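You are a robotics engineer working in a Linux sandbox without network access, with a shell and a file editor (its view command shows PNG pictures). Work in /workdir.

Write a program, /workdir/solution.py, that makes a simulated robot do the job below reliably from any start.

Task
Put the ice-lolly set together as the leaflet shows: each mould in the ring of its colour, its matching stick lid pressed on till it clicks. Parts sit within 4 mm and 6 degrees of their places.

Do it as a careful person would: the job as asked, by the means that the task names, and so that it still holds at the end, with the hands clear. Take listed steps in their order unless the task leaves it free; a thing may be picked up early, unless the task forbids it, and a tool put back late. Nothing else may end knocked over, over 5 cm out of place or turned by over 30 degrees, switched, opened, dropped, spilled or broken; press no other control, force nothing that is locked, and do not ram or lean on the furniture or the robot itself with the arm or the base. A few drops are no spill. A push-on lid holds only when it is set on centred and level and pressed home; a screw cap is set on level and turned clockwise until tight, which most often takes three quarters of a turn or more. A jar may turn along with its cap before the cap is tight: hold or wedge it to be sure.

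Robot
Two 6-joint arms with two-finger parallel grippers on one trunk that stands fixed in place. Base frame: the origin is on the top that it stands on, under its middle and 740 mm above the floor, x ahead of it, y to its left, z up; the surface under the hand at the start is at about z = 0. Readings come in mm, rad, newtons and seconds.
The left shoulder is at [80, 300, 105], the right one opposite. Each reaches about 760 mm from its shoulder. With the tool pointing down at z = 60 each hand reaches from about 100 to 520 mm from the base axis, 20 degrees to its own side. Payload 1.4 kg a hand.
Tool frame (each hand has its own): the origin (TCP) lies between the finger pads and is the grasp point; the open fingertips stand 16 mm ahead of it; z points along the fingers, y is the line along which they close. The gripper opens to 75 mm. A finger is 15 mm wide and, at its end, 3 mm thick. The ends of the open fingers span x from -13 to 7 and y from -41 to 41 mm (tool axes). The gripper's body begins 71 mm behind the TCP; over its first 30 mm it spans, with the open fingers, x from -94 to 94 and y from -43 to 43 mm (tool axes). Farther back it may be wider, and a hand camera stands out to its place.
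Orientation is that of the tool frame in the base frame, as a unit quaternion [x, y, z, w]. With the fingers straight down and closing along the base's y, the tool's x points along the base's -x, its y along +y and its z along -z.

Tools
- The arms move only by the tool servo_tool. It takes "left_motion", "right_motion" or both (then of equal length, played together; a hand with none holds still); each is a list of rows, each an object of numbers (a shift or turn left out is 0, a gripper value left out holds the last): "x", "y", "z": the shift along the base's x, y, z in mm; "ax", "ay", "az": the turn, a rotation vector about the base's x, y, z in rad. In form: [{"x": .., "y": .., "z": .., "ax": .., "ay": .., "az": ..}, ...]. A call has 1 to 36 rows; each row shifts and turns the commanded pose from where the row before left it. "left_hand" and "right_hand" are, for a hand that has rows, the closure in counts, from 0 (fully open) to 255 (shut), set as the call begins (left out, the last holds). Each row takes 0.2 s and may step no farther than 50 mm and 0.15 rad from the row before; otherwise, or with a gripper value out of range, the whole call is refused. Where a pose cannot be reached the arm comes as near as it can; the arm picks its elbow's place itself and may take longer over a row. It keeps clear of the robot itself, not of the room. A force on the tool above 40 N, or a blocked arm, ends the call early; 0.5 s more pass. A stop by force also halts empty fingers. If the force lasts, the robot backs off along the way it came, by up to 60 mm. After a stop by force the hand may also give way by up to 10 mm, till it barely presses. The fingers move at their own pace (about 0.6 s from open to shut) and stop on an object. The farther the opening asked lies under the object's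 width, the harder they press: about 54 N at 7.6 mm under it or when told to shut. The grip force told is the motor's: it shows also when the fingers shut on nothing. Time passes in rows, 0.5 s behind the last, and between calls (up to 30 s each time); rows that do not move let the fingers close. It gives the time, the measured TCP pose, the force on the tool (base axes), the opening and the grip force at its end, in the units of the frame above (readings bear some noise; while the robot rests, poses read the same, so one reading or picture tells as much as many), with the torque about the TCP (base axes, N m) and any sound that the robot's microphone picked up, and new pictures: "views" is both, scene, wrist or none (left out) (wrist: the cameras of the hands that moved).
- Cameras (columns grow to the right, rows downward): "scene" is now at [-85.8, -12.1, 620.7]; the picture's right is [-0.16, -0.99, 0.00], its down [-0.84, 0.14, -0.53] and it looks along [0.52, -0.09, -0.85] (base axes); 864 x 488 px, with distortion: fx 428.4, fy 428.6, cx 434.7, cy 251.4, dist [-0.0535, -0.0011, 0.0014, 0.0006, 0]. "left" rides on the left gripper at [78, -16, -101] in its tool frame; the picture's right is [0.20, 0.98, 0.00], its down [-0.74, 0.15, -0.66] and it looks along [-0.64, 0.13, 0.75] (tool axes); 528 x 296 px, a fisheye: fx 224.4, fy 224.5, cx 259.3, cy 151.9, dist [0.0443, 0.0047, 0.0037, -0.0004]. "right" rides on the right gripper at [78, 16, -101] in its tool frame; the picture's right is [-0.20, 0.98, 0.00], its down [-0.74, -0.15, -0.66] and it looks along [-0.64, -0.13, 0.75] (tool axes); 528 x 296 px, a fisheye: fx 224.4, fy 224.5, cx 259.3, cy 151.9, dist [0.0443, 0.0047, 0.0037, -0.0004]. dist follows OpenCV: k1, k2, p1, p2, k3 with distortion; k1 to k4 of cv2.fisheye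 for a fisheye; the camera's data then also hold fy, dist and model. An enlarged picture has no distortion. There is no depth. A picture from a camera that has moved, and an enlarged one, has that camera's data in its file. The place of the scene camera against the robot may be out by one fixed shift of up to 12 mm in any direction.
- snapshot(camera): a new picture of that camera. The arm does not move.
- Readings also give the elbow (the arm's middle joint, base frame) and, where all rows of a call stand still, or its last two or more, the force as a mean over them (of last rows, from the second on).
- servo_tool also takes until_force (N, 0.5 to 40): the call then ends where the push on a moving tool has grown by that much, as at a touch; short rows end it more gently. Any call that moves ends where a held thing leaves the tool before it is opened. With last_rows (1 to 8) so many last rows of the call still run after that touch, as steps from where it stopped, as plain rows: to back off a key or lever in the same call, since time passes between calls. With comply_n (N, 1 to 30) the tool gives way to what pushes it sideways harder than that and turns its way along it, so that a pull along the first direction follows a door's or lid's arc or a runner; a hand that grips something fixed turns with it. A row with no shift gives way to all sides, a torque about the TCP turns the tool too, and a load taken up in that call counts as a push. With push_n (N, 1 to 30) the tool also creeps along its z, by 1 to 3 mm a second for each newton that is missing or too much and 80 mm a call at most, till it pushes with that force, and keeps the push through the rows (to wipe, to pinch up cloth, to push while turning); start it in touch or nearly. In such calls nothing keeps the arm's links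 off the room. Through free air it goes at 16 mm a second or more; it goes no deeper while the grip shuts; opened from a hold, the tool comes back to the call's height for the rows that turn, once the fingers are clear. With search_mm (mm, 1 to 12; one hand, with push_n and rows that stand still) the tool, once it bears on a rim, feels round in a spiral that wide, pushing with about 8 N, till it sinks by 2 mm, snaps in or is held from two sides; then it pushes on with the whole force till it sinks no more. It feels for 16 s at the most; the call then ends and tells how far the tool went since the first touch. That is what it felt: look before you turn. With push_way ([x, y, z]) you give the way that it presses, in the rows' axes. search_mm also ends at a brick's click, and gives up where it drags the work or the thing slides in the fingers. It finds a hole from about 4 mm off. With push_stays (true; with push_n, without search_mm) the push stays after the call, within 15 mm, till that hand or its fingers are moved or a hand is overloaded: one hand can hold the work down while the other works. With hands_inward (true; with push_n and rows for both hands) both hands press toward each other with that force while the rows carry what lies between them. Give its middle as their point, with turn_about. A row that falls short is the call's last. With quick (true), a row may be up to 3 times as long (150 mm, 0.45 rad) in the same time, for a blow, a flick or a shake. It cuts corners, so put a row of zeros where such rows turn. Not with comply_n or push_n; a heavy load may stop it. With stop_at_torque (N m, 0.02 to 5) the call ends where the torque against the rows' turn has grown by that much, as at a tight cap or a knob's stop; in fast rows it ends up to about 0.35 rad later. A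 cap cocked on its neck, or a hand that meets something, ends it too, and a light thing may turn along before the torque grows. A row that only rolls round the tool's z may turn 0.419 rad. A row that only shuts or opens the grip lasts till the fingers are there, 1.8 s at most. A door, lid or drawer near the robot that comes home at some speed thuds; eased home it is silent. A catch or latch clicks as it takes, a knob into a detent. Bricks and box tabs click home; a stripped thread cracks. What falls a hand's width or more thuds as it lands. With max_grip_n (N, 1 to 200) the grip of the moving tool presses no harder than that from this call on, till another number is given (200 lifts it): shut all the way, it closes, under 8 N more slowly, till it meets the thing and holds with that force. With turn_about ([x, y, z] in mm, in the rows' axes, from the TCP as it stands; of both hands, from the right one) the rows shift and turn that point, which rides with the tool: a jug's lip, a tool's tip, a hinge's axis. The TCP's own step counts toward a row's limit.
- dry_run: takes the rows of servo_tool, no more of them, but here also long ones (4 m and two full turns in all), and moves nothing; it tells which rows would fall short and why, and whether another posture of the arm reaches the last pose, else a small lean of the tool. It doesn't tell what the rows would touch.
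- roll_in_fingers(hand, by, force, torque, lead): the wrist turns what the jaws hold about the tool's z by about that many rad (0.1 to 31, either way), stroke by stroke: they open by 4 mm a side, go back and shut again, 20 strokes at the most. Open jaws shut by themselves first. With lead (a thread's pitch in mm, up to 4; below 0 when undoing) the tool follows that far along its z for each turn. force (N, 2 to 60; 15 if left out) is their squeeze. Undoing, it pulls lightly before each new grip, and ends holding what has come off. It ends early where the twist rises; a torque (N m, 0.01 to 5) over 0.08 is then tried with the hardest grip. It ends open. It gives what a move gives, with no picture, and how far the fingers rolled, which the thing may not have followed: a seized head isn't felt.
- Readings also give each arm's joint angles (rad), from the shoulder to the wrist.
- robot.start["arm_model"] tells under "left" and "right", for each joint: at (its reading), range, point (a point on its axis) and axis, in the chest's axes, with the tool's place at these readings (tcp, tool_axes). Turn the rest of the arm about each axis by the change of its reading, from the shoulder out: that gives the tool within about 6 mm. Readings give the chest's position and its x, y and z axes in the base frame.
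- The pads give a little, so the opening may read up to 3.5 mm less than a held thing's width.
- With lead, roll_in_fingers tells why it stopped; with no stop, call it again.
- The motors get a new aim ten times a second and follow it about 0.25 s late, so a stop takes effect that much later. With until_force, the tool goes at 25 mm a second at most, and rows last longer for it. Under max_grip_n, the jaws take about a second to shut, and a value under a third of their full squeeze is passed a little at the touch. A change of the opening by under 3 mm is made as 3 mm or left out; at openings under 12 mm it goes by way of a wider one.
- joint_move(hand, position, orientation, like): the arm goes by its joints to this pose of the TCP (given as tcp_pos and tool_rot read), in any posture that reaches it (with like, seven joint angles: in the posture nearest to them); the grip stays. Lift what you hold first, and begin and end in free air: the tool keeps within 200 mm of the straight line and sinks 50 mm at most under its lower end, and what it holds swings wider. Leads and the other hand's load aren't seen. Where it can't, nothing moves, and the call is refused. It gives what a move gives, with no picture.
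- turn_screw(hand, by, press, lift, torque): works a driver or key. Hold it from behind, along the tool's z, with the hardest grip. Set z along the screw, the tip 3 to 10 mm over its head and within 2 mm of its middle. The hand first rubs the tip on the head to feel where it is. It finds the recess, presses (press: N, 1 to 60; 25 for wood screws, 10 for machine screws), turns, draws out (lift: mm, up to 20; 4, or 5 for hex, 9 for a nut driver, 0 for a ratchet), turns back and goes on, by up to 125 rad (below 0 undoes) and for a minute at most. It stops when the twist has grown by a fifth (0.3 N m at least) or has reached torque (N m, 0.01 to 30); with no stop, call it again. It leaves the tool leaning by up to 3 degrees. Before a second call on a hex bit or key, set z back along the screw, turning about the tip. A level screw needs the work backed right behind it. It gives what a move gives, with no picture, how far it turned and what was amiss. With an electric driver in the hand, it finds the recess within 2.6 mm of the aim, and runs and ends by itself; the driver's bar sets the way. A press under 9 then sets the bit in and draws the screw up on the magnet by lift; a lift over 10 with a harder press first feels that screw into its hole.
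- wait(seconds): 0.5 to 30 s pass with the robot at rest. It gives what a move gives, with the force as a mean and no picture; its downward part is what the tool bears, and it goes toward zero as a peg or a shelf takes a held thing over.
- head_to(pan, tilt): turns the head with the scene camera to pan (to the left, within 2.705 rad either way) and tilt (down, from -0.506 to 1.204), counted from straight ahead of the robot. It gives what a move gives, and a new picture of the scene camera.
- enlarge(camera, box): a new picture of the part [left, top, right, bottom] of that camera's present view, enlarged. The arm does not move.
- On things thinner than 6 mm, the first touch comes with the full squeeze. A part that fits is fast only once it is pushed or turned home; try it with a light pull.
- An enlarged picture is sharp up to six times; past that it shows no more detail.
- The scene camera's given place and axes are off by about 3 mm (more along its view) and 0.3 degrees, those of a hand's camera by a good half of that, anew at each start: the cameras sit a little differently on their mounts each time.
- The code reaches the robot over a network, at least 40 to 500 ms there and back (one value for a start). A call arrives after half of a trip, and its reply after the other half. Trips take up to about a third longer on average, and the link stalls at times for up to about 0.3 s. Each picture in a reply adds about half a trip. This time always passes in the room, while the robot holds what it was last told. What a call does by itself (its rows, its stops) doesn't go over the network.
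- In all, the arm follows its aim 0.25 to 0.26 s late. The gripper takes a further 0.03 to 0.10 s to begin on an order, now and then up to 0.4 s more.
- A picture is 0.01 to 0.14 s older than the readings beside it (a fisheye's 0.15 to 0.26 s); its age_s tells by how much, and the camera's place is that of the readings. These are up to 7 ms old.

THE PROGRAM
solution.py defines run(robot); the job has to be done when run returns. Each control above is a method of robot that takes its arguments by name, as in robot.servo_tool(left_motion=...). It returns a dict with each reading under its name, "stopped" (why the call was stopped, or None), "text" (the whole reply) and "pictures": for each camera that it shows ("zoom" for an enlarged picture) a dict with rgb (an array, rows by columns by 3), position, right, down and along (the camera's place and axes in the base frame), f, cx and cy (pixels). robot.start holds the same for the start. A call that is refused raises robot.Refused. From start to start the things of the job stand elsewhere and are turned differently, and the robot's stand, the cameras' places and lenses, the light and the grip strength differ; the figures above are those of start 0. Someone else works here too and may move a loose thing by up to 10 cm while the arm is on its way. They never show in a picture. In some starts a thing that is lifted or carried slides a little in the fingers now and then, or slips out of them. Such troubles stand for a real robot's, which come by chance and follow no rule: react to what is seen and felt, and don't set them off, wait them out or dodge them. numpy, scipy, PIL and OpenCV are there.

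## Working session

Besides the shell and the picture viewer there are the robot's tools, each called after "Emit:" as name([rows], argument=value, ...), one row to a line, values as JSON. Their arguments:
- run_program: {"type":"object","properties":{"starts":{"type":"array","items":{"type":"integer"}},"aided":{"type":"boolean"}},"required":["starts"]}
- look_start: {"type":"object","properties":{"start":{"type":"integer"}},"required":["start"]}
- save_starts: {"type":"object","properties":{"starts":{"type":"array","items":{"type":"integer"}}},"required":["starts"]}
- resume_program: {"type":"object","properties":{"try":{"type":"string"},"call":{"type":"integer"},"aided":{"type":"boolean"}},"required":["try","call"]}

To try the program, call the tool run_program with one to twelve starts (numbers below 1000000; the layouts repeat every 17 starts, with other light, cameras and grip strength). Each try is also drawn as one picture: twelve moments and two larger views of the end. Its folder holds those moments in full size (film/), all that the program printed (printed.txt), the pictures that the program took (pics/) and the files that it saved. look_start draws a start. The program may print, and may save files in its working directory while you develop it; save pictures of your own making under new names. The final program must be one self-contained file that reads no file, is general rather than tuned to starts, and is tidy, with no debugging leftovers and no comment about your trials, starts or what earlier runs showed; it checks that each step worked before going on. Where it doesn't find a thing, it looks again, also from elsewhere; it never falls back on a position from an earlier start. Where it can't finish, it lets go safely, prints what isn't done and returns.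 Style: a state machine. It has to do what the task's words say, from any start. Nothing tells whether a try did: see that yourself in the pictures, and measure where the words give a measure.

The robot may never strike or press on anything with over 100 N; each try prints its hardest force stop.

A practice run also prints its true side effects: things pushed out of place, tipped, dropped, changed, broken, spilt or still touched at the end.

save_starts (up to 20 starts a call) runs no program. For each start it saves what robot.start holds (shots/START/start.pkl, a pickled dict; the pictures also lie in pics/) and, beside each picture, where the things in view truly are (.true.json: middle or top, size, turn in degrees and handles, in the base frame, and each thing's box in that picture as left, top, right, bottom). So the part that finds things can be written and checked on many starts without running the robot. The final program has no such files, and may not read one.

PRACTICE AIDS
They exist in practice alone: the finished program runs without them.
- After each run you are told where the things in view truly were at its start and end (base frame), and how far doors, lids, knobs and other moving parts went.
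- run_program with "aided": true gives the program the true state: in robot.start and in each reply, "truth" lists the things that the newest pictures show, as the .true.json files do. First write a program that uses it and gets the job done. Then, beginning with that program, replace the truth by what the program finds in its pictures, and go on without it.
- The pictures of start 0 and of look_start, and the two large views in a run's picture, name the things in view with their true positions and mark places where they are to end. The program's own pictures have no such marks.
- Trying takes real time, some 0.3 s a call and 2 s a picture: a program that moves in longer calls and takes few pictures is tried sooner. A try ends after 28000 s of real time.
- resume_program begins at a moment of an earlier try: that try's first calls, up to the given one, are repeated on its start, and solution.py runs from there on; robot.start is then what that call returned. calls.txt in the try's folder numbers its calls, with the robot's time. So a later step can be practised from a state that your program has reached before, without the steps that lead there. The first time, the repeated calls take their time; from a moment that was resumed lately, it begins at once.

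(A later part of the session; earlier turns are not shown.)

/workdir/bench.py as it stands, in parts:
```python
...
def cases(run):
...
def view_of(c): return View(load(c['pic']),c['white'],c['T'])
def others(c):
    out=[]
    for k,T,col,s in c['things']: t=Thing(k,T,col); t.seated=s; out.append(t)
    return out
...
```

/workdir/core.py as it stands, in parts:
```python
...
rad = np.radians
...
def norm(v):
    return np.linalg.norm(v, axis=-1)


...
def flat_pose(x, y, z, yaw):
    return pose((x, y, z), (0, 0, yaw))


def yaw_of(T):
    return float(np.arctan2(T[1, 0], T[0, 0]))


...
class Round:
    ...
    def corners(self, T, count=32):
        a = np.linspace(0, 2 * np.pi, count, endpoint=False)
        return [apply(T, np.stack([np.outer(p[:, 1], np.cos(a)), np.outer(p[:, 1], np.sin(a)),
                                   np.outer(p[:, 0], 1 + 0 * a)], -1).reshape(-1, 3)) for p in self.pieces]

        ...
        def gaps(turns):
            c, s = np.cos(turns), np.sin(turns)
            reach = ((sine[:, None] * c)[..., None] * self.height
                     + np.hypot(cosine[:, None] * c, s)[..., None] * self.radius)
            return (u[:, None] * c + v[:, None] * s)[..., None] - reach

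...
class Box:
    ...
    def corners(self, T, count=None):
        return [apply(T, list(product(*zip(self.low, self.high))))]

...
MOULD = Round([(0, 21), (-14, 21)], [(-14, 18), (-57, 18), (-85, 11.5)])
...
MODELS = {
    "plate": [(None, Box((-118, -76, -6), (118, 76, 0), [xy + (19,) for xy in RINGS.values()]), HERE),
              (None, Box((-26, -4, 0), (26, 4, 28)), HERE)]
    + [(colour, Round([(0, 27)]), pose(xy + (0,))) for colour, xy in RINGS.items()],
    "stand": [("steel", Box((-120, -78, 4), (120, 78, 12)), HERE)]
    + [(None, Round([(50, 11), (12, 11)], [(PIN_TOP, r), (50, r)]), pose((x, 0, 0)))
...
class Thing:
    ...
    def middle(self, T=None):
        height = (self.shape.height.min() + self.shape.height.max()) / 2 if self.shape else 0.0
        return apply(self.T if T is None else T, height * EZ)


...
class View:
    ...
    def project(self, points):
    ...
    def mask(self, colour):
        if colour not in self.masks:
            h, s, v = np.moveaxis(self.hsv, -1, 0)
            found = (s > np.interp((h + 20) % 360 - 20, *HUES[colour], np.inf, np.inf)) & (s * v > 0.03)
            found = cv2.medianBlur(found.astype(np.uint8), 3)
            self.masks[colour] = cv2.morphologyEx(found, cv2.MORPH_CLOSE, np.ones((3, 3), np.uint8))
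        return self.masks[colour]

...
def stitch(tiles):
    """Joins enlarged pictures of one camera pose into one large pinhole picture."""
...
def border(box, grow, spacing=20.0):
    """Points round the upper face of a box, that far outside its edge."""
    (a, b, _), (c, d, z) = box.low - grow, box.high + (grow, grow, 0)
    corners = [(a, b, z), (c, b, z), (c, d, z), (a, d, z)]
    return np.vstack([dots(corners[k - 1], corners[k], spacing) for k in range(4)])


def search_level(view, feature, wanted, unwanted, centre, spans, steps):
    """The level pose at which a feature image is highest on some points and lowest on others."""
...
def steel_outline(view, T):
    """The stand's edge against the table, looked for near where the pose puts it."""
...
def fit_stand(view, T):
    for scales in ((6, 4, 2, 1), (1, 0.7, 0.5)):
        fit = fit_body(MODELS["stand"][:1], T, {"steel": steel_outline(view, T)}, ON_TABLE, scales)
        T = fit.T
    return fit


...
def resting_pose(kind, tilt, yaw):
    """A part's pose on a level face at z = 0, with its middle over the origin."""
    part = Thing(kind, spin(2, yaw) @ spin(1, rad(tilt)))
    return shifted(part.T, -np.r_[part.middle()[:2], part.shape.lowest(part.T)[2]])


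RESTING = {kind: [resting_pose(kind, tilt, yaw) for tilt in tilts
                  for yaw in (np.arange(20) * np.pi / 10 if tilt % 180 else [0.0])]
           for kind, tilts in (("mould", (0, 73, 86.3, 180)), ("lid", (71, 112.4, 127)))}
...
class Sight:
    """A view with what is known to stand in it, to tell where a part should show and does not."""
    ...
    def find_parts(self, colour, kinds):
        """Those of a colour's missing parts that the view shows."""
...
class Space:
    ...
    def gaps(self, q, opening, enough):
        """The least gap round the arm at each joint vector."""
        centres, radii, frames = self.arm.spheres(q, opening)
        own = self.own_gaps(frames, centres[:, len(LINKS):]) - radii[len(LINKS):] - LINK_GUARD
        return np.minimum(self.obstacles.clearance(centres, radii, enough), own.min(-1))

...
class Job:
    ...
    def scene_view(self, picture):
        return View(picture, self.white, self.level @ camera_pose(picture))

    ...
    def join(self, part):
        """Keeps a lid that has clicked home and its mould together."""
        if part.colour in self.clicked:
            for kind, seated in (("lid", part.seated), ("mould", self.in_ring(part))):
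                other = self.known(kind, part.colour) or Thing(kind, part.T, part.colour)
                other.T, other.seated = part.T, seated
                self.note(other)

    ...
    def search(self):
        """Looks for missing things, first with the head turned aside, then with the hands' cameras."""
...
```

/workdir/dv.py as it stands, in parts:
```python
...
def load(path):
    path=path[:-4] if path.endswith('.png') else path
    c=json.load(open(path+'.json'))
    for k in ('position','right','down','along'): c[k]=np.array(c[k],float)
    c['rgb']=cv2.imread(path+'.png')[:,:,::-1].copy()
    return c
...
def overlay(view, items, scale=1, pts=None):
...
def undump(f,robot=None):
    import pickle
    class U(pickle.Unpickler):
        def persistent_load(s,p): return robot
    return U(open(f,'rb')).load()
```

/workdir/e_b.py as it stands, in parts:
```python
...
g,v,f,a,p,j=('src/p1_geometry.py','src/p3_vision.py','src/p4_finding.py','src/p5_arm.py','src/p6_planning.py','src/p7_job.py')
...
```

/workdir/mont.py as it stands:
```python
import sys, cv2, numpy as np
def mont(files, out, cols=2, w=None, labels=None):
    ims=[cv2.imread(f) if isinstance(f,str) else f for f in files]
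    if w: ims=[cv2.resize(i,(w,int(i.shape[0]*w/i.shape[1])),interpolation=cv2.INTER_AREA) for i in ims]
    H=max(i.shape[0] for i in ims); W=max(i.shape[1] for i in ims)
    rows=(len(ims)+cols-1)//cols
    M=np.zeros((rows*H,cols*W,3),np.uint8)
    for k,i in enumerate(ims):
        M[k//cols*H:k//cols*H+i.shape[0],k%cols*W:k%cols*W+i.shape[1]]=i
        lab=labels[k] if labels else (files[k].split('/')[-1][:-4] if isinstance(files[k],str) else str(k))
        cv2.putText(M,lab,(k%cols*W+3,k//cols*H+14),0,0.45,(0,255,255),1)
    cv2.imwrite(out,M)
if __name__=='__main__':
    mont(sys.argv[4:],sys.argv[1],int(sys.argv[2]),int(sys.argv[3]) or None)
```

```bash
cd /workdir && cat > t_stand.py <<'E'
from bench import *
import json
from multiprocessing import Pool
cv2.setNumThreads(1)
def first_mosaic(run):
    pics=[p for p in sorted(glob.glob(run+'/pics/*.png'),key=lambda p:int(os.path.basename(p).split('_')[0])) if '/000_' not in p]
    st=sorted(glob.glob(run+'/state_*_choose.pkl'),key=lambda f:int(f.split('_')[-2]))
    J=undump(st[0]); pic=stitch([load(p) for p in pics[1:10]])
    return J,J.scene_view(pic)
def truth_of(run): return json.load(open(run+'/end.json'))['steel lolly stand']
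if __name__=='__main__':
    run='runs/042_start134'; J,view=first_mosaic(run); o=truth_of(run)
    _, saturation, value = np.moveaxis(view.hsv, -1, 0)
    dark = np.clip(0.95 - value, 0, 0.45) * (saturation < 0.25) * (1 - view.mask("teal")) * (value > 0.15)
    base = MODELS["stand"][0][1]
    T, sc = search_level(view, dark, np.vstack([border(base, -9), border(base, -40)]), border(base, 12),(330, -50, 0), (150, 280, rad(90)), (14, 14, rad(7.5)))
    print(T[:3,3],np.degrees(yaw_of(T)),sc); f=fit_stand(view,T); print(f.T[:3,3],np.degrees(yaw_of(f.T)),f.count,f.share)
    TT=flat_pose(*o['centre'][:2],0,rad(o['yaw'])); f2=fit_stand(view,TT); print('from truth',f2.T[:3,3],np.degrees(yaw_of(f2.T)),f2.count,f2.share)
    ims=[]
    for P in (T,TT):
        im=overlay(view,[(base,P)]); ol=steel_outline(view,P)
        for p in view.project(ol.origin+300*ol.ray): cv2.circle(im,tuple(np.int32(np.round(p))),1,(0,0,255),-1)
        c=view.project(base.corners(TT)[0]); lo=np.int32(c.min(0)-30); hi=np.int32(c.max(0)+30)
        ims.append(cv2.resize(im[lo[1]:hi[1],lo[0]:hi[0]],None,fx=2,fy=2,interpolation=cv2.INTER_CUBIC))
    cv2.imwrite('v/pl.png',np.hstack(ims))
E
python3 t_stand.py
```

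```text
[304.2  35.8   0. ] 4.5322904210855115e-14 0.30367336423746966
[297.6  36.5  -0. ] 0.2493240378090623 46 0.575
from truth [315.8  36.6  -0. ] -0.010399502003578186 110 0.7534246575342466
```

View /workdir/v/pl.png

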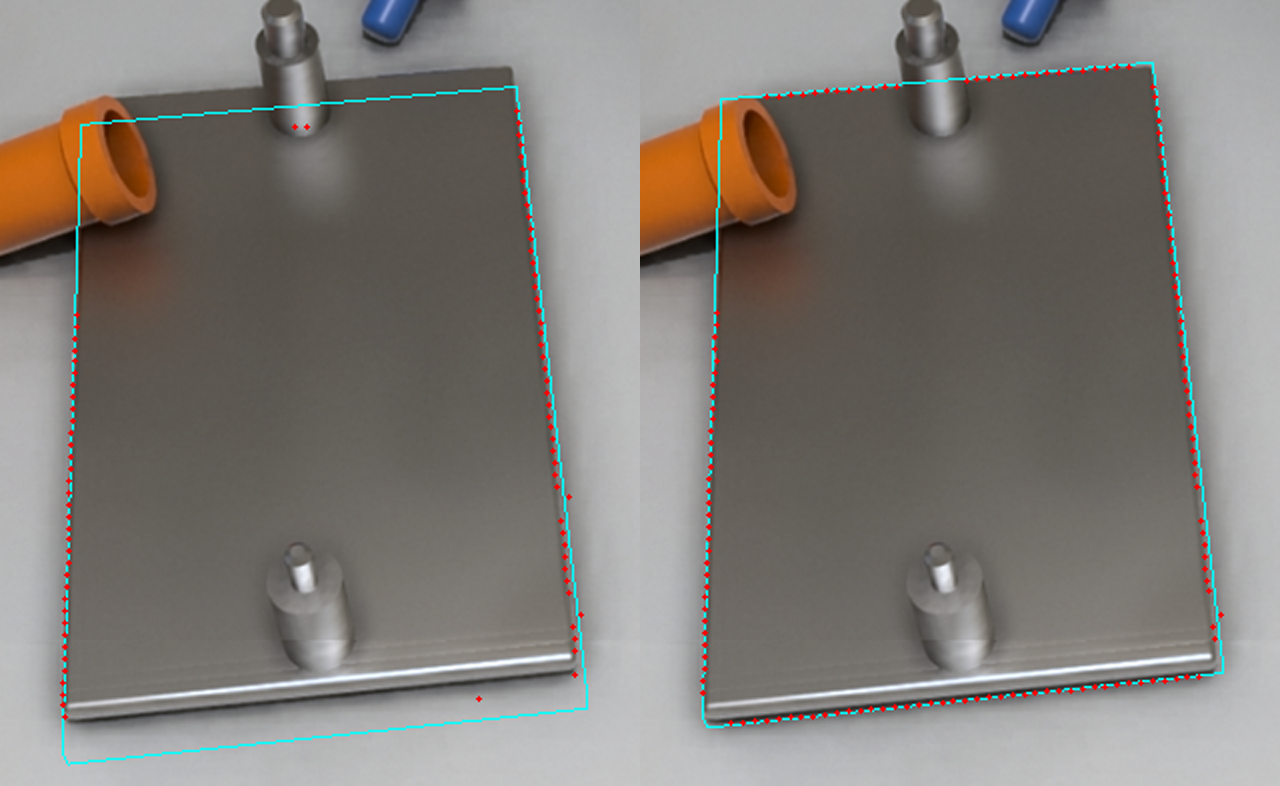

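```bash
cd /workdir && grep -n "green mould\|green lolly" runs/042_start127/log.txt | grep "fit\|found\|MOVED" | cut -c1-175 | sed -n 4,44p
```

```text
359:  found green mould [541.8 195.9  25.9] t88 unsure
365:  found green mould [520.3 189.6  51.3] t172 unsure
371:  found green mould [548.5 197.9  25.4] t87 unsure
382:  fit94 reach[0] green mould at [502.6 199.3  32.7] t87.0 moved [-3.5  1.   5. ] 6.2d n=29 share=0.16 REJECTED | vs truth [ 6.7 -2.7  5.4] t95
389:  fit95 measure_hold[0] green mould at [510.2 200.5  57.5] t85.8 moved [4.4 2.3 0.7] 6.4d n=22 share=0.15 REJECTED | vs truth [15.3 -2.5  2.3] t95
393:  fit96 measure_hold[0] green mould at [420.3  53.7 159.6] t8.3 moved [-4.6  3.5 -1.7] 7.7d n=30 share=0.19 REJECTED | vs truth [ 0.4  1.6 -9.5] t176
417:  fit107 measure_hold[0] green mould at [420.1  54.3 158.1] t8.2 moved [-4.8  2.6 -3.4] 7.0d n=26 share=0.16 REJECTED | vs truth [ -0.9  -0.3 -11. ] t175
442:  fit118 measure_hold[0] green mould at [419.   52.3 152.2] t9.9 moved [-6.1  1.2 -8.6] 8.8d n=35 share=0.19 REJECTED | vs truth [ -1.8  -1.4 -16.6] t173
449:  fit119 measure_hold[0] green mould at [ 262.4 -247.8  124.4] t8.6 moved [-3.1  4.1 -7.4] 8.2d n=25 share=0.16 REJECTED | vs truth [-0.8 -2.1 -9.6] t174
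455:  MOVED green lolly mould [268.0, -250.0, 54.0] -> [273.0, -256.0, 51.0] t 180 call 308
461:  fit121 judge green mould at [ 267.1 -250.4   91.7] t2.1 moved [ 0.3  1.4 -1.3] 2.1d n=51 share=0.24 | vs truth [-7.2  4.8 -1.8] t180
470:  fit123 reach[1] green mould at [ 277.5 -260.7   87.4] t10.1 moved [ 10.3 -10.2  -4.3] 9.8d n=82 share=0.38 | vs truth [-0.8  0.7 -5.4] t180
478:  fit124 measure_hold[0] green mould at [ 274.2 -260.1  116.8] t8.1 moved [-1.  -0.3 -4.2] 2.5d n=42 share=0.26 | vs truth [-0.2  1.  -9.3] t179
481:  fit125 measure_hold[0] green mould at [430.3  51.1 168.9] t5.4 moved [2.5 1.2 5.2] 5.2d n=69 share=0.37 | vs truth [ 1.4 -0.  -0.4] t173
485:  fit126 measure_hold[0] green mould at [427.4  50.4 158.6] t3.6 moved [1.4 0.7 1.2] 1.8d n=59 share=0.33 | vs truth [2.  0.2 1.2] t169
490:  fit127 measure_hold[0] green mould at [425.8  52.1 150.9] t0.5 moved [-0.   1.  -0.3] 0.6d n=72 share=0.34 | vs truth [1.9 0.8 1.4] t166
517:  fit139 measure_hold[0] green mould at [426.   51.5 162.7] t0.2 moved [ 0.   0.  -0.5] 0.2d n=61 share=0.33 | vs truth [ 2.1  0.7 -0.8] t166
522:  fit140 measure_hold[0] green mould at [425.5  50.6 150.1] t0.6 moved [ 0.4 -0.9 -0.3] 0.2d n=50 share=0.31 | vs truth [2.4 1.2 0.6] t166
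549:  fit152 measure_hold[0] green mould at [423.8  52.1 162. ] t1.7 moved [-1.1 -0.5 -0.6] 1.8d n=57 share=0.31 | vs truth [ 1.8 -0.2 -1.5] t166
553:  fit153 measure_hold[0] green mould at [425.5  52.7 151.1] t1.5 moved [-0.7  1.7 -0.2] 1.4d n=57 share=0.27 | vs truth [ 3.5 -1.4 -0.4] t168
567:  fit155 measure_hold[0] green mould at [ 311.3 -327.7  123.9] t1.3 moved [-0.4  0.7 -2.7] 2.1d n=43 share=0.27 | vs truth [ 0.6 -2.6 -6.6] t168
573:  MOVED green lolly mould [313.0, -331.0, 58.0] -> [319.0, -341.0, 51.0] t 180 call 375
578:  fit157 judge green mould at [ 313.2 -334.4   93.6] t1.9 moved [ 0.1 -4.9  0.6] 1.9d n=53 share=0.25 | vs truth [-7.1  6.1  0.1] t180
587:  fit159 reach[1] green mould at [ 323.7 -347.8   87.2] t10.1 moved [ 10.5 -13.3  -6.4] 9.7d n=73 share=0.36 | vs truth [ 0.  -0.9 -5.7] t180
599:  fit160 judge green mould at [ 322.1 -344.6   82.9] t7.5 moved [-1.6  3.2 -4.2] 2.9d n=37 share=0.30 | vs truth [ -0.7   1.2 -10.2] t180
619:  fit172 reach[1] green mould at [ 324.7 -341.4   88.4] t9.2 moved [2.6 3.2 5.4] 9.1d n=58 share=0.27 | vs truth [-2.1 -1.1 -4.6] t180
627:  fit173 measure_hold[0] green mould at [ 330.1 -341.3  123.6] t11.4 moved [ 4.4  0.9 -0.6] 3.0d n=54 share=0.32 | vs truth [-0.1 -0.4 -3.1] t178
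630:  fit174 measure_hold[0] green mould at [425.3  51.2 164.3] t1.3 moved [0.9 0.5 0.6] 0.9d n=54 share=0.29 | vs truth [ 3.  -0.7 -1.2] t168
635:  fit175 measure_hold[0] green mould at [424.1  51.2 148.7] t4.1 moved [-2.8  1.8 -1.9] 3.9d n=30 share=0.20 REJECTED | vs truth [ 3.5 -1.6 -0.7] t167
658:  fit186 measure_hold[0] green mould at [425.2  54.3 163.1] t1.8 moved [-0.6  2.  -2.1] 2.0d n=56 share=0.29 | vs truth [ 2.2  0.4 -2.4] t167
664:  fit187 measure_hold[0] green mould at [428.3  49.9 152.5] t1.6 moved [ 2.  -0.6  2.5] 1.5d n=49 share=0.30 | vs truth [ 4.2 -1.2 -0. ] t168
694:  MOVED green lolly mould [424.0, 52.0, 122.0] -> [313.0, -300.0, 638.0] t 56 call 447
719:  MOVED green lolly mould [313.0, -301.0, 639.0] -> [346.0, -322.0, 80.0] t 106 call 488
726:  found green mould [747.6 -79.7  42.5] t0 unsure
729:  MOVED green lolly mould [344.0, -321.0, 79.0] -> [670.0, -280.0, 213.0] t 92 call 490
735:  MOVED green lolly mould [670.0, -280.0, 213.0] -> [593.0, -494.0, 19.0] t 86 call 493
745:  found green mould [ 592.7 -494.3   19.5] t86
766:  fit222 reach[0] green mould at [ 587.5 -537.8   23.4] t86.2 moved [-0.1 -1.4  1.2] 0.1d n=97 share=0.64 | vs truth [-0.4 -0.7  1.6] t86
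776:  fit223 measure_hold[0] green mould at [ 591.2 -541.    52. ] t61.7 moved [ 0.7 -2.9 -6.1] 26.2d n=142 share=0.63 | vs truth [ 0.4 -1.3  0.8] t62
780:  fit224 measure_hold[0] green mould at [ 268.9 -476.5   53.3] t87.0 moved [-0.3 -0.5 -0.2] 1.0d n=117 share=0.74 | vs truth [ 1.3 -1.   0. ] t86
790:  fit226 judge green mould at [ 271.7 -476.8   24.2] t86.0 moved [ 0.6 -1.3  2.3] 0.4d n=184 share=0.76 | vs truth [-1.   2.8  2.2] t86
```

```bash
cd /workdir && sed -n '/^def blobs/,/def confirms/p' src/p4_finding.py; sed -n '/def find_parts/,$p' src/p4_finding.py; awk '/call 430/{f=1} f{print} /> search green mould call 462/{exit}' runs/042_start127/log.txt | grep -v judge | cut -c1-170 | head -40
```

```text
def blobs(mask, least):
    """The pixels (column, row) of each connected patch of a mask, the largest first."""
    _, labels, stats, _ = cv2.connectedComponentsWithStats(mask)
    return [np.argwhere(labels[top:top + height, left:left + width] == k)[:, ::-1] + (left, top)
            for k, (left, top, width, height, area) in sorted(enumerate(stats), key=lambda item: -item[1][4])
            if k and area >= least]


def find_plate(view):
    """The plate, by the pair of coloured patches that best explains its other rings."""
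    turns = np.linspace(0, 2 * np.pi, 12, endpoint=False)
    band = 23 * np.c_[np.cos(turns), np.sin(turns), 0 * turns]
    middles = {colour: [(p.min(0) + p.max(0)) / 2 for p in blobs(view.mask(colour), (view.focal[0] / 70) ** 2)[:4]]
               for colour in COLOURS}
    best, most = None, 0.0
    for (first, second), z in product(combinations(COLOURS, 2), (12, PLATE_TOP)):
        step = np.subtract(RINGS[second], RINGS[first])
        for pixels in product(middles[first], middles[second]):
            a, b = view.on_level(pixels, z)
            if abs(norm(b - a) / norm(step) - 1) < 0.12:
                T = pose((a + b) / 2, EZ * (np.arctan2(*(b - a)[1::-1]) - np.arctan2(*step[::-1])))
                T = T @ pose((*-np.add(RINGS[first], RINGS[second]) / 2, 0))
                seen = sum(view.sample(view.mask(colour), view.project(apply(T, band + (*xy, 0)))[None]).mean()
                           for colour, xy in RINGS.items())
                if seen > most:
                    best, most = T, seen
    if most < 2.0:
        return None
    plate = Thing("plate", best)
    plate.T = fit_thing(plate, view, (15, 15, 25, 0.15, 0.15, 0.15)).T
    return plate


# ---------------------------------------------------------------------------
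# Finding moulds and lids
# ---------------------------------------------------------------------------

AT_REST = (12, 12, 0.7, 0.012, 0.012, 0.3)
LEANING = (8, 8, 3, 0.25, 0.25, 0.25)
NEARBY = (4, 4, 3, 0.04, 0.04, 0.12)


def surfaces(things):
    """The level faces that something can lie on."""
    return [(shape, T) for thing in things if thing.kind in ("table", "mould rack", "lid rack", "stand", "plate")
            for _, shape, T in thing.placed() if isinstance(shape, Box) and min(shape.half[:2]) > 50]


def resting_pose(kind, tilt, yaw):
    """A part's pose on a level face at z = 0, with its middle over the origin."""
    part = Thing(kind, spin(2, yaw) @ spin(1, rad(tilt)))
    return shifted(part.T, -np.r_[part.middle()[:2], part.shape.lowest(part.T)[2]])


RESTING = {kind: [resting_pose(kind, tilt, yaw) for tilt in tilts
                  for yaw in (np.arange(20) * np.pi / 10 if tilt % 180 else [0.0])]
           for kind, tilts in (("mould", (0, 73, 86.3, 180)), ("lid", (71, 112.4, 127)))}
SKINS = {kind: shape.skin(4.0) for kind, shape in SHAPES.items() if kind in KINDS}


def alike(A, B, distance, angle):
    """Whether two poses of a round part are nearly the same."""
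    return norm(A[:3, 3] - B[:3, 3]) < distance and angle_between(A[:3, 2], B[:3, 2]) < angle


class Sight:
    """A view with what is known to stand in it, to tell where a part should show and does not."""

    STRIDE = 4

    def __init__(self, view, things, halo=2):
        self.view, self.things = view, things
        grid = np.stack(np.meshgrid(*(np.arange(0, n, self.STRIDE) for n in view.size)), -1)
        rays = view.rays(grid)
        boxes = [(shape, T) for thing in things if thing.kind not in ("table", "robot")
                 for _, shape, T in thing.placed() if isinstance(shape, Box) and apply(T, shape.high)[2] > 20]
        depth = np.min([np.full(len(rays), 1e4)] + [box.ray_hit(T, view.T[:3, 3], rays) for box, T in boxes], 0)
        self.depth = cv2.erode(np.float32(depth.reshape(grid.shape[:2])), np.ones((2, 2)))
        self.furniture = Obstacles([member for thing in things if not thing.shape for member in thing.placed()])
        coloured = np.any([view.mask(colour) for colour in COLOURS], 0)
        hiding = coloured | (view.hsv[..., 2] < 0.3) & (view.mask("teal") == 0)
        self.bare = 1 - cv2.dilate(hiding.astype(np.uint8), np.ones((2 * halo + 1,) * 2))

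    def missing(self, points, pixels):
        """Which points ought to be in plain sight where there is only background."""
        view = self.view
        free = view.sample(self.depth, pixels / self.STRIDE) + 3 > norm(points - view.T[:3, 3])
        return free & view.shows(pixels) & (view.sample(self.bare, pixels) > 0)

    def unexplained(self, colour, slack=3.0):
        """The patches of a colour over the table that lie farther than slack (mm) from all known things."""
        view = self.view
        known = [member for thing in self.things for member in thing.placed() if member[0] == colour]
        mask = view.mask(colour) * (1 - view.covered(known, 1 + int(slack * view.focal[0] / view.T[2, 3] / 1.4)))
        paper = view.covered([member for thing in self.things if thing.kind == "leaflet" for member in thing.placed()])
        _, labels = cv2.connectedComponents(mask)
        rows, columns = np.nonzero(mask * (1 - paper))
        wanted = np.zeros(labels.max() + 1, np.uint8)
        if len(rows):
            top, T = surfaces(thing for thing in self.things if thing.kind == "table")[0]
            over_table = top.distance(apply(inv(T), view.on_level(np.c_[columns, rows], -15))) < -12
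            wanted[labels[rows[over_table], columns[over_table]]] = 1
        return cv2.morphologyEx(wanted[labels], cv2.MORPH_OPEN, np.ones((2, 2)))

    def agreement(self, part, mask):
        """How many pixels of the part show in the mask, and how many should but do not."""
        view = self.view
        patch, low = view.silhouette(part.placed())
        pixels = np.argwhere(patch)[::3, ::-1] + low
        if len(pixels) == 0:
            return 0.0, 0.0
        points = view.T[:3, 3] + (norm(part.middle() - view.T[:3, 3]) + 5) * view.rays(pixels)
        return 3.0 * mask[pixels[:, 1], pixels[:, 0]].sum(), 3.0 * self.missing(points[None], pixels[None]).sum()

    def confirms(self, thing):
    def find_parts(self, colour, kinds):
        """Those of a colour's missing parts that the view shows."""
        mask, found, kinds = self.unexplained(colour), [], list(kinds)
        while kinds:
            part, merit = max((self.locate(kind, colour, mask) for kind in kinds), key=lambda result: result[1])
            if merit < 25:
                break
            found.append(part)
            kinds.remove(part.kind)
            mask = mask * (1 - self.view.covered(part.placed(), 3))
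        return found
> seat_mould green mould call 430
   #431 t1010.3 r bring 5  off [-1.9 -0.3 -1.5] 0.8d F [0.7, -1.1, -1.0] gap 33.3
   #432 t1011.6 r settle 2  off [-1.3  0.3 -1.5] 0.5d F [1.4, 2.1, 1.3] gap 33.3
   #433 t1013.1 r settle 2  off [-0.2  0.  -1. ] 0.4d F [0.9, 0.6, -0.9] gap 33.3
   #drift [ 0.8 -0.3  1.2]
  fit187 measure_hold[0] green mould at [428.3  49.9 152.5] t1.6 moved [ 2.  -0.6  2.5] 1.5d n=49 share=0.30 | vs truth [ 4.2 -1.2 -0. ] t168
  fit188 seat_mould plate at [364.4   6.4  58.9] t0.4 moved [2.9 0.4 2.9] 0.5d n=121 share=0.45 | vs truth [3.4 0.4 2.9] t0
   #435 t1015.9 r bring 4  off [ 0.4  0.4 -0.5] 0.4d F [1.6, 0.6, 1.1] gap 33.3
   #436 t1018.1 r bring 11 {'until_force': 7} off [ 0.6 -0.2 32.5] 1.0d F [-1.8, -1.6, 0.8] gap 33.3 ** stopped in row 6 (right hand): the force on the tool changed by as
!! seat_mould Trouble('the green mould did not go down into its place')
PRINT seat_mould: the green mould did not go down into its place
> recover green mould call 436
   #437 t1020.7 r recover 8  off [ 0.   1.6 -0.1] 0.4d F [-0.3, -0.6, -0.4] gap 33.3
> check  call 437
   #438 t1027.1 r sweep 27  off [ 0.4  0.4 -2.4] 1.2d F [0.6, -0.9, 1.0] gap 33.3
> choose  call 439
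> audit green mould call 439
> check  call 444
> choose  call 445
> carry green mould call 445
   #446 t1039.3 r sweep 27  off [0.9 1.6 2.1] 0.8d F [-0.6, -0.1, -0.1] gap 33.0
!! carry Trouble('the green mould is no longer in the hand')
PRINT carry: the green mould is no longer in the hand
> recover green mould call 446
> survey  call 446
  MOVED green lolly mould [424.0, 52.0, 122.0] -> [313.0, -300.0, 638.0] t 56 call 447
   #447 t1045.7 r sweep 27  off [ 0.  -0.6 -3. ] 1.4d F [-1.0, 0.4, -0.6] gap 33.0
> choose  call 456
> audit green mould call 456
> check  call 461
> choose  call 462
> search green mould call 462
```

```bash
cd /workdir && cat > t_share.py <<'E'
import re,glob,sys,numpy as np,collections
rows=collections.defaultdict(list); gaps=[]
for d in sorted(sum([glob.glob(f'runs/{r}_start*/log.txt') for r in sys.argv[1:]],[])):
    for l in open(d):
        m=re.search(r'(fit\d+) (judge|reach|measure_hold)\S* \w+ (mould|lid) at \[(.*?)\] t(\S+) .* n=(\d+) share=(\S+)( REJECTED)? \| vs truth \[(.*?)\] t(\d+)',l)
        if m:
            e=np.linalg.norm(np.array(m[9].split(),float)); dt=abs(float(m[5])-float(m[10])); z=float(m[4].split()[2])
            rows[m[2]+('-ring' if m[2]=='judge' and z>94 and z<101 and float(m[5])<15 else ''),m[3]].append((float(m[7]),e>9 or dt>15,bool(m[8]),d[5:17],m[1],round(e),round(dt)))
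        if 'left the tool' in l and l.startswith('   #'): gaps.append(float(re.search(r'gap ([\d.]+)',l)[1]))
for k,v in rows.items():
    print(k,len(v),' '.join(f"{lo}-:{sum(lo<=r[0]<hi and not r[1] for r in v)}/{sum(lo<=r[0]<hi and r[1] for r in v)}" for lo,hi in zip((0,.18,.3,.4,.5,.6),(.18,.3,.4,.5,.6,1.1))),'(good/bad); rejected',sum(r[2] for r in v))
print(sorted(gaps))
for k in rows:
    if k[0]=='reach': print(k,[r[:1]+r[2:] for r in rows[k] if r[2] or r[1]])
E
python3 t_share.py 038 041 042; sed -n '/def send\|def call\|def play\|def retreat/,/^$/p' src/p5_arm.py | head -70; grep -n "def " src/p5_arm.py
```

```text
('reach', 'mould') 256 0-:0/2 0.18-:0/2 0.3-:2/2 0.4-:6/1 0.5-:9/0 0.6-:232/0 (good/bad); rejected 2
('measure_hold', 'mould') 719 0-:0/3 0.18-:12/11 0.3-:43/8 0.4-:61/0 0.5-:117/0 0.6-:464/0 (good/bad); rejected 6
('judge-ring', 'mould') 826 0-:0/0 0.18-:0/0 0.3-:0/0 0.4-:2/0 0.5-:79/0 0.6-:745/0 (good/bad); rejected 0
('reach', 'lid') 359 0-:0/0 0.18-:0/0 0.3-:0/1 0.4-:5/1 0.5-:18/1 0.6-:332/1 (good/bad); rejected 0
('measure_hold', 'lid') 1017 0-:1/2 0.18-:20/5 0.3-:52/10 0.4-:48/1 0.5-:109/0 0.6-:768/1 (good/bad); rejected 10
('judge', 'lid') 135 0-:0/2 0.18-:0/0 0.3-:0/0 0.4-:0/0 0.5-:0/0 0.6-:132/1 (good/bad); rejected 2
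('judge-ring', 'lid') 208 0-:0/0 0.18-:0/0 0.3-:0/0 0.4-:0/0 0.5-:9/0 0.6-:199/0 (good/bad); rejected 0
('judge', 'mould') 32 0-:0/0 0.18-:0/2 0.3-:0/1 0.4-:0/0 0.5-:0/0 0.6-:29/0 (good/bad); rejected 0
[0.0, 0.0, 0.0, 0.0, 0.0, 0.0, 0.0, 0.0, 0.0, 0.0, 0.0, 0.0, 0.0, 0.0, 6.1]
('reach', 'mould') [(0.4, False, '038_start43/', 'fit51', 9, 1), (0.22, False, '038_start56/', 'fit141', 12, 2), (0.06, True, '041_start115', 'fit13', 11, 16), (0.16, True, '042_start127', 'fit94', 9, 8), (0.38, False, '042_start127', 'fit123', 6, 170), (0.36, False, '042_start127', 'fit159', 6, 170), (0.27, False, '042_start127', 'fit172', 5, 171)]
('reach', 'lid') [(0.5, False, '038_start41/', 'fit122', 9, 0), (0.4, False, '038_start44/', 'fit123', 9, 0), (0.36, False, '041_start112', 'fit115', 10, 0), (0.92, False, '041_start116', 'fit146', 10, 0)]
    def retreat(self):
        """Goes back a little along a sweep that was stopped."""
        way, self.came_by = self.came_by, []
        if way:
            self.sweep([way[max(0, np.argmin(norm(np.array(way) - self.q)) - 3)]])

37:def gripper_spheres(hand):
50:    def __init__(self, robot, hand):
63:    def read(self, reply):
69:    def base(self):
72:    def tool(self, q=None):
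75:    def mount_fix(self):
78:    def camera(self, q=None):
81:    def solve(self, T):
87:    def gripper_points(self, opening):
90:    def frames(self, q):
95:    def spheres(self, q, opening):
102:    def members(self):
111:    def run(self, path, **options):
130:    def move(self, path, **options):
135:    def sweep(self, corners):
151:    def retreat(self):
157:    def glide(self, *poses, step=5.0, touch=None):
177:    def miss(self):
181:    def settle(self, tolerance=1.3):
193:    def mind_stops(self):
202:    def anchor(self):
209:    def strain(self, q, point, force):
215:    def push(self, point, before, after):
222:    def set_fingers(self, opening):
228:    def view_of(self, picture):
232:    def look(self):
235:    def look_closely(self, points):
244:    def learn(self, view, things, doubt):
266:    def calibrated(self):
270:    def calibrate(self):
275:        def misfit(error):
```

```bash
cd /workdir && sed -n 50,68p src/p5_arm.py; sed -n 111,227p src/p5_arm.py; sed -n '/^class Stance/,/^def improved/p' src/p6_planning.py | head -60
```

```text
    def __init__(self, robot, hand):
        self.robot, self.hand = robot, hand
        self.read(robot.start)
        self.target, self.lead, self.aim = self.q, np.zeros(6), forward(hand, self.q)
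        self.lens = robot.start["pictures"][hand]
        self.white = white_of(self.lens["rgb"])
        self.mount = inv(self.aim) @ camera_pose(self.lens)
        self.gripper = gripper_spheres(hand)
        self.opening, self.clicks, self.came_by = OPEN, 0, []
        self.low, self.high = JOINT_LOW, JOINT_HIGH
        self.error, self.marks = np.zeros(18), []
        self.postures, self.doubt = [], 32.0       # from where it has been calibrated, and how far (mm) it may be off

    def read(self, reply):
        self.reading = [float(angle) for angle in reply[f"{self.hand}_joint angles"]]
        self.q = joints_from_reading(self.hand, self.reading)
        self.gap = reply[f"{self.hand}_finger_gap"]
        self.force = np.array(reply[f"{self.hand}_ft_force"])

    def run(self, path, **options):
        """Plays a list of joint vectors, one a row, and tells why it stopped early, if it did."""
        for first in range(0, len(path), 36):
            rows = []
            for T in forward(self.hand, np.array(path[first:first + 36])):
                aim = stepped(T, self.lead)
                rows.append(dict(zip(("x", "y", "z", "ax", "ay", "az"), step_between(self.aim, aim).tolist())))
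                self.aim = aim
            reply = self.robot.servo_tool(**{f"{self.hand}_motion": rows}, **options)
            self.read(reply)
            self.clicks += any(line.startswith("heard") and ("snap" in line or "click" in line)
                               for line in reply["text"].splitlines())
            stop = reply["stopped"] or next((words for words in MISHAPS if words in reply["text"]), None)
            if stop:
                self.target, self.lead, self.aim = self.q, np.zeros(6), forward(self.hand, self.q)
                return stop
        self.target = path[-1]
        return None

    def move(self, path, **options):
        stop = self.run(path, **options)
        if stop:
            raise Trouble(f"the {self.hand} arm was stopped: {stop}")

    def sweep(self, corners):
        """Moves along straight lines between joint vectors, slowing down at each."""
        path, start, self.lead = [], self.target, self.lead - np.clip(self.lead, -TRAIL, TRAIL)
        for end in corners:
            fine = forward(self.hand, np.linspace(start, end, 31))
            shifts, turns = norm(np.diff(fine[:, :3, 3], axis=0)), norm(rotvec(fine[1:] @ inv(fine[:-1])))
            effort = np.maximum(shifts / 44, turns / 0.135)
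            effort = np.r_[0, np.cumsum(np.maximum(effort, np.abs(end - start).max() / 30 / 0.15) + 1e-9)]
            t = np.linspace(0, 1, 2 + int(1.55 * effort[-1]))[1:]
            shares = np.interp(t - np.sin(2 * np.pi * t) / (4 * np.pi), effort / effort[-1], np.linspace(0, 1, 31))
            path += list(start + shares[:, None] * (end - start))
            start = end
        self.came_by = [self.target] + path
        self.move(path + [path[-1]] * 2)
        self.came_by = []

    def retreat(self):
        """Goes back a little along a sweep that was stopped."""
        way, self.came_by = self.came_by, []
        if way:
            self.sweep([way[max(0, np.argmin(norm(np.array(way) - self.q)) - 3)]])

    def glide(self, *poses, step=5.0, touch=None):
        """Moves slowly along straight lines through tool poses, since the soft wrist strays from them at speed.

        With touch (N), it ends where it meets that force, and tells if it did.
        """
        path = [self.target]
        for end in poses:
            start = self.tool(path[-1])
            distance, angle = apart(start, end)
            count = 1 + int(max(distance, 100 * angle) / step)
            q, room = self.solve(blend(start, end, np.arange(1, count + 1) / count))
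            if room.min() < -0.01:
                raise Trouble(f"the {self.hand} arm cannot reach that far")
            path += list(q)
        rows = list(path[1:] + FRICTION * np.tanh(np.diff(path, axis=0) / 0.002))
        stop = self.run(rows + [rows[-1], path[-1]], **({"until_force": touch} if touch else {}))
        if stop and "as was asked" not in stop:
            raise Trouble(f"the {self.hand} arm was stopped: {stop}")
        return bool(stop)

    def miss(self):
        """The shift and turn that are missing to the target."""
        return step_between(forward(self.hand, self.q), forward(self.hand, self.target))

    def settle(self, tolerance=1.3):
        """Leads the command past the target until the soft joints have arrived."""
        for _ in range(3):
            distance, angle = norm(self.miss().reshape(2, 3))
            if max(distance, 110 * angle) < tolerance:
                break
            self.mind_stops()
            if distance > 14:
                raise Trouble(f"the {self.hand} hand is caught on something")
            self.lead = self.lead + 0.8 * self.miss()
            self.move([self.target] * 2)

    def mind_stops(self):
        """A joint whose reading is off may meet its stop early. Its range is then narrowed."""
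        lag = inverse(self.hand, self.aim)[0] - self.q
        at_low, at_high = (lag < -0.045) & (self.q < JOINT_LOW + 0.15), (lag > 0.045) & (self.q > JOINT_HIGH - 0.15)
        if np.any(at_low | at_high):
            self.low, self.high = np.where(at_low, self.q, self.low), np.where(at_high, self.q, self.high)
            self.target, self.lead = self.q, np.zeros(6)
            raise Trouble(f"a joint of the {self.hand} arm is at its stop")

    def anchor(self):
        """Sets the commanded pose afresh if stops have left it elsewhere than is believed. For free air only."""
        if not alike(forward(self.hand, self.q), self.aim, 11, 0.045):
            self.lead, self.aim = np.zeros(6), forward(self.hand, self.target)
            self.read(self.robot.joint_move(hand=self.hand, position=self.aim[:3, 3].tolist(), like=self.reading,
                                            orientation=Rotation.from_matrix(self.aim[:3, :3]).as_quat().tolist()))

    def strain(self, q, point, force):
        """How far the joints' commands must lie beyond the joints for the tool to push with that force."""
        torques = [np.sum(np.cross(point - frame[..., :3, 3], force) * frame[..., :3, axis], -1)
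                   for frame, axis in zip(self.frames(q), JOINT_AXES)]
        return np.stack(torques, -1) / STIFFNESS

    def push(self, point, before, after):
        """Changes evenly the force with which the tool pushes down at a point."""
        rest = self.target
        start, end = (rest + self.strain(rest, point, -force * EZ) for force in (before, after))
        self.move(list(np.linspace(start, end, 2 + int(np.abs(end - start).sum() / 0.06))[1:]) + [end] * 2)
        self.target = rest

    def set_fingers(self, opening):
        self.opening = min(opening, OPEN)
        self.move([self.target] * 4, **{f"{self.hand}_hand": int(round(255 * (1 - self.opening / OPEN)))})

    # Looking

class Stance:
    """A tool pose on a part, with the corners of the ways out of it for the empty and the loaded hand.

    With a stroke, the fingers do not close: one of them rolls the part along through those shifts.
    """

    def __init__(self, space, part, part_T, tool, width, least_opening, stroke=None):
        self.space, self.arm, self.part_T, self.tool = space, space.arm, part_T, tool
        self.width, self.least_opening, self.stroke = width, least_opening, stroke
        self.around = space.plus(part.placed(part_T))
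        self.empty = way_out(self.around, tool, least_opening, NOTHING, False)
        if stroke:
            self.loaded = self.empty and way_out(space, shifted(tool, stroke[-1]), width, NOTHING, False)
        else:
            load, upright = apply(inv(tool) @ part_T, part.skin()), part_T[2, 2] > 0.93
            self.loaded = self.empty and way_out(space, tool, width, load, upright)

    def __bool__(self):
        return bool(self.loaded)

    def opening(self):
        """The opening that leaves the fingers as far from other things as from the part."""
        q, _ = along(self.arm, self.tool, self.empty)
        extras = [extra for extra in (18, 12, 6) if self.around.gaps(q, self.least_opening + extra, 2.0).min() > 1.5
                  and self.space.gaps(q, self.least_opening + extra, 15.0).min() >= extra / 2 + 3 and not self.stroke]
        return self.least_opening + max(extras, default=0)

    def is_free(self):
        q, room = along(self.arm, self.tool, self.empty)
        return room.min() > 0.005 and self.space.gaps(q, self.arm.opening, 2.0).min() > -1.5


class Place:
    """A part at one pose, with the risk of every grip from every side for one arm."""

    def __init__(self, space, part, T, grips, wanted=True):
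        self.space, self.part, self.T, self.grips, self.stances = space, part, T, grips, {}
        arm = space.arm
        self.tools = T @ (SIDES if part.shape else SIDES[:1]) @ grips.poses[:, None]
        self.risks = np.full(self.tools.shape[:2], np.inf)
        low = apply(self.tools, arm.gripper[arm.gripper[:, 3] > 16, :3])[..., 2].min(-1)
        grip, side = np.nonzero((low > 18) & np.reshape(wanted, (-1, 1)))
        q, room = arm.solve(self.tools[grip, side])
        grip, side, q, room = (column[room > 0.03] for column in (grip, side, q, room))
        if len(q):
            gap = space.gaps(q, grips.widths[grip] + SPARE_OPENING, 15.0)
            self.risks[grip, side] = np.where(gap > 0.5, crowding(gap, room), np.inf)

    def stance(self, grip):
        """The best side for a grip if it has ways out; if not, that side is struck off."""
        side = self.risks[grip].argmin()
        if (grip, side) not in self.stances:
            tool, width = self.tools[grip, side], self.grips.widths[grip]
            self.stances[grip, side] = Stance(self.space, self.part, self.T, tool, width, width + SPARE_OPENING)
        if not self.stances[grip, side]:
            self.risks[grip, side] = np.inf
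        return self.stances[grip, side]


def along(arm, tool, way):
```

```bash
cd /workdir && cat > t_127.py <<'E'
from bench import *
run='runs/042_start127'
C=[c for c in cases(run) if c['thing'][2]=='green' and c['thing'][0]=='mould' and c['who']=='likeliest' and 268<c['call']<280]
c=C[0]; v=view_of(c); print(c['call'],c['truth'])
ims=[overlay(v,[(MOULD,c['thing'][1])])]
S=Sight(v,others(c))
for tilts in ((0,73,86.3,180),(0,73,86.3,97,180)):
    core.RESTING['mould']=[resting_pose('mould', tilt, yaw) for tilt in tilts for yaw in (np.arange(20) * np.pi / 10 if tilt % 180 else [0.0])]
    for p in S.find_parts('green',['mould']):
        print(tilts,p.middle(),np.degrees(np.arccos(p.T[2,2])),p.sure); ims.append(overlay(v,[(MOULD,p.T)]))
cv2.imwrite('v/pl.png',np.hstack(ims))
E
python3 t_127.py; cat t_parts.py | head -40
```

```text
272 {'name': 'green lolly mould', 'centre': [538.0, 197.0, 25.0], 'size': [42.0, 42.0, 85.0], 'yaw': -95.0, 'tilt': 95, 'foot_top_z': [-5.0, 54.0]}
(0, 73, 86.3, 180) [562.5 193.3  25.4] 85.64537400200327 False
(0, 73, 86.3, 97, 180) [538.6 197.7  25.1] 94.55672491911305 False
from sv import *
import time
from dv import overlay
from mont import mont
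from multiprocessing import Pool
cv2.setNumThreads(1)
def one(s):
    st,r,m=survey(s); v=View(m,white_of(m['rgb']),camera_pose(m)); tr=truth(s); t0=time.time()
    v.T=levelling(v,[find_rack(v,'mould rack',1),find_rack(v,'lid rack',-1)])@v.T
    D=pickle.load(open('cams.pkl','rb'))[s]@inv(v.T)
    things=[t for t in (find_table(v),find_leaflet(v),find_basket(v),find_rack(v,'mould rack',1),find_rack(v,'lid rack',-1),find_stand(v),find_plate(v)) if t]
    t1=time.time(); S=Sight(v,things); parts=[]
    for c in COLOURS: parts+=S.find_parts(c,KINDS)
    out=f'{s} t={t1-t0:.1f},{time.time()-t1:.1f} n={len(parts)} dz={np.round(apply(D,[[370,250,0],[370,-350,0],[550,0,0]])[:,2],1)}'
    for p in parts:
        o=tr.get(p.colour+(' lolly mould' if p.kind=='mould' else ' stick lid'))
        if not o: out+=f' {p.name}?'; continue
        e=apply(D,p.middle())-o['centre']; tl=np.degrees(np.arccos(p.T[2,2]))-o['tilt']
        if norm(e)>3.5 or abs(tl)>3 or not p.sure: out+=f' | {p.name} {np.round(e)} {tl:.0f} {"" if p.sure else "UNSURE"}'
    pickle.dump((v.T,things+parts),open(f'v/world{s}.pkl','wb'))
    return out
if __name__=='__main__':
    ss=[int(a) for a in sys.argv[1:]] or range(17)
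    with Pool(2) as P:
        for o in P.imap(one,ss): print(o)
```

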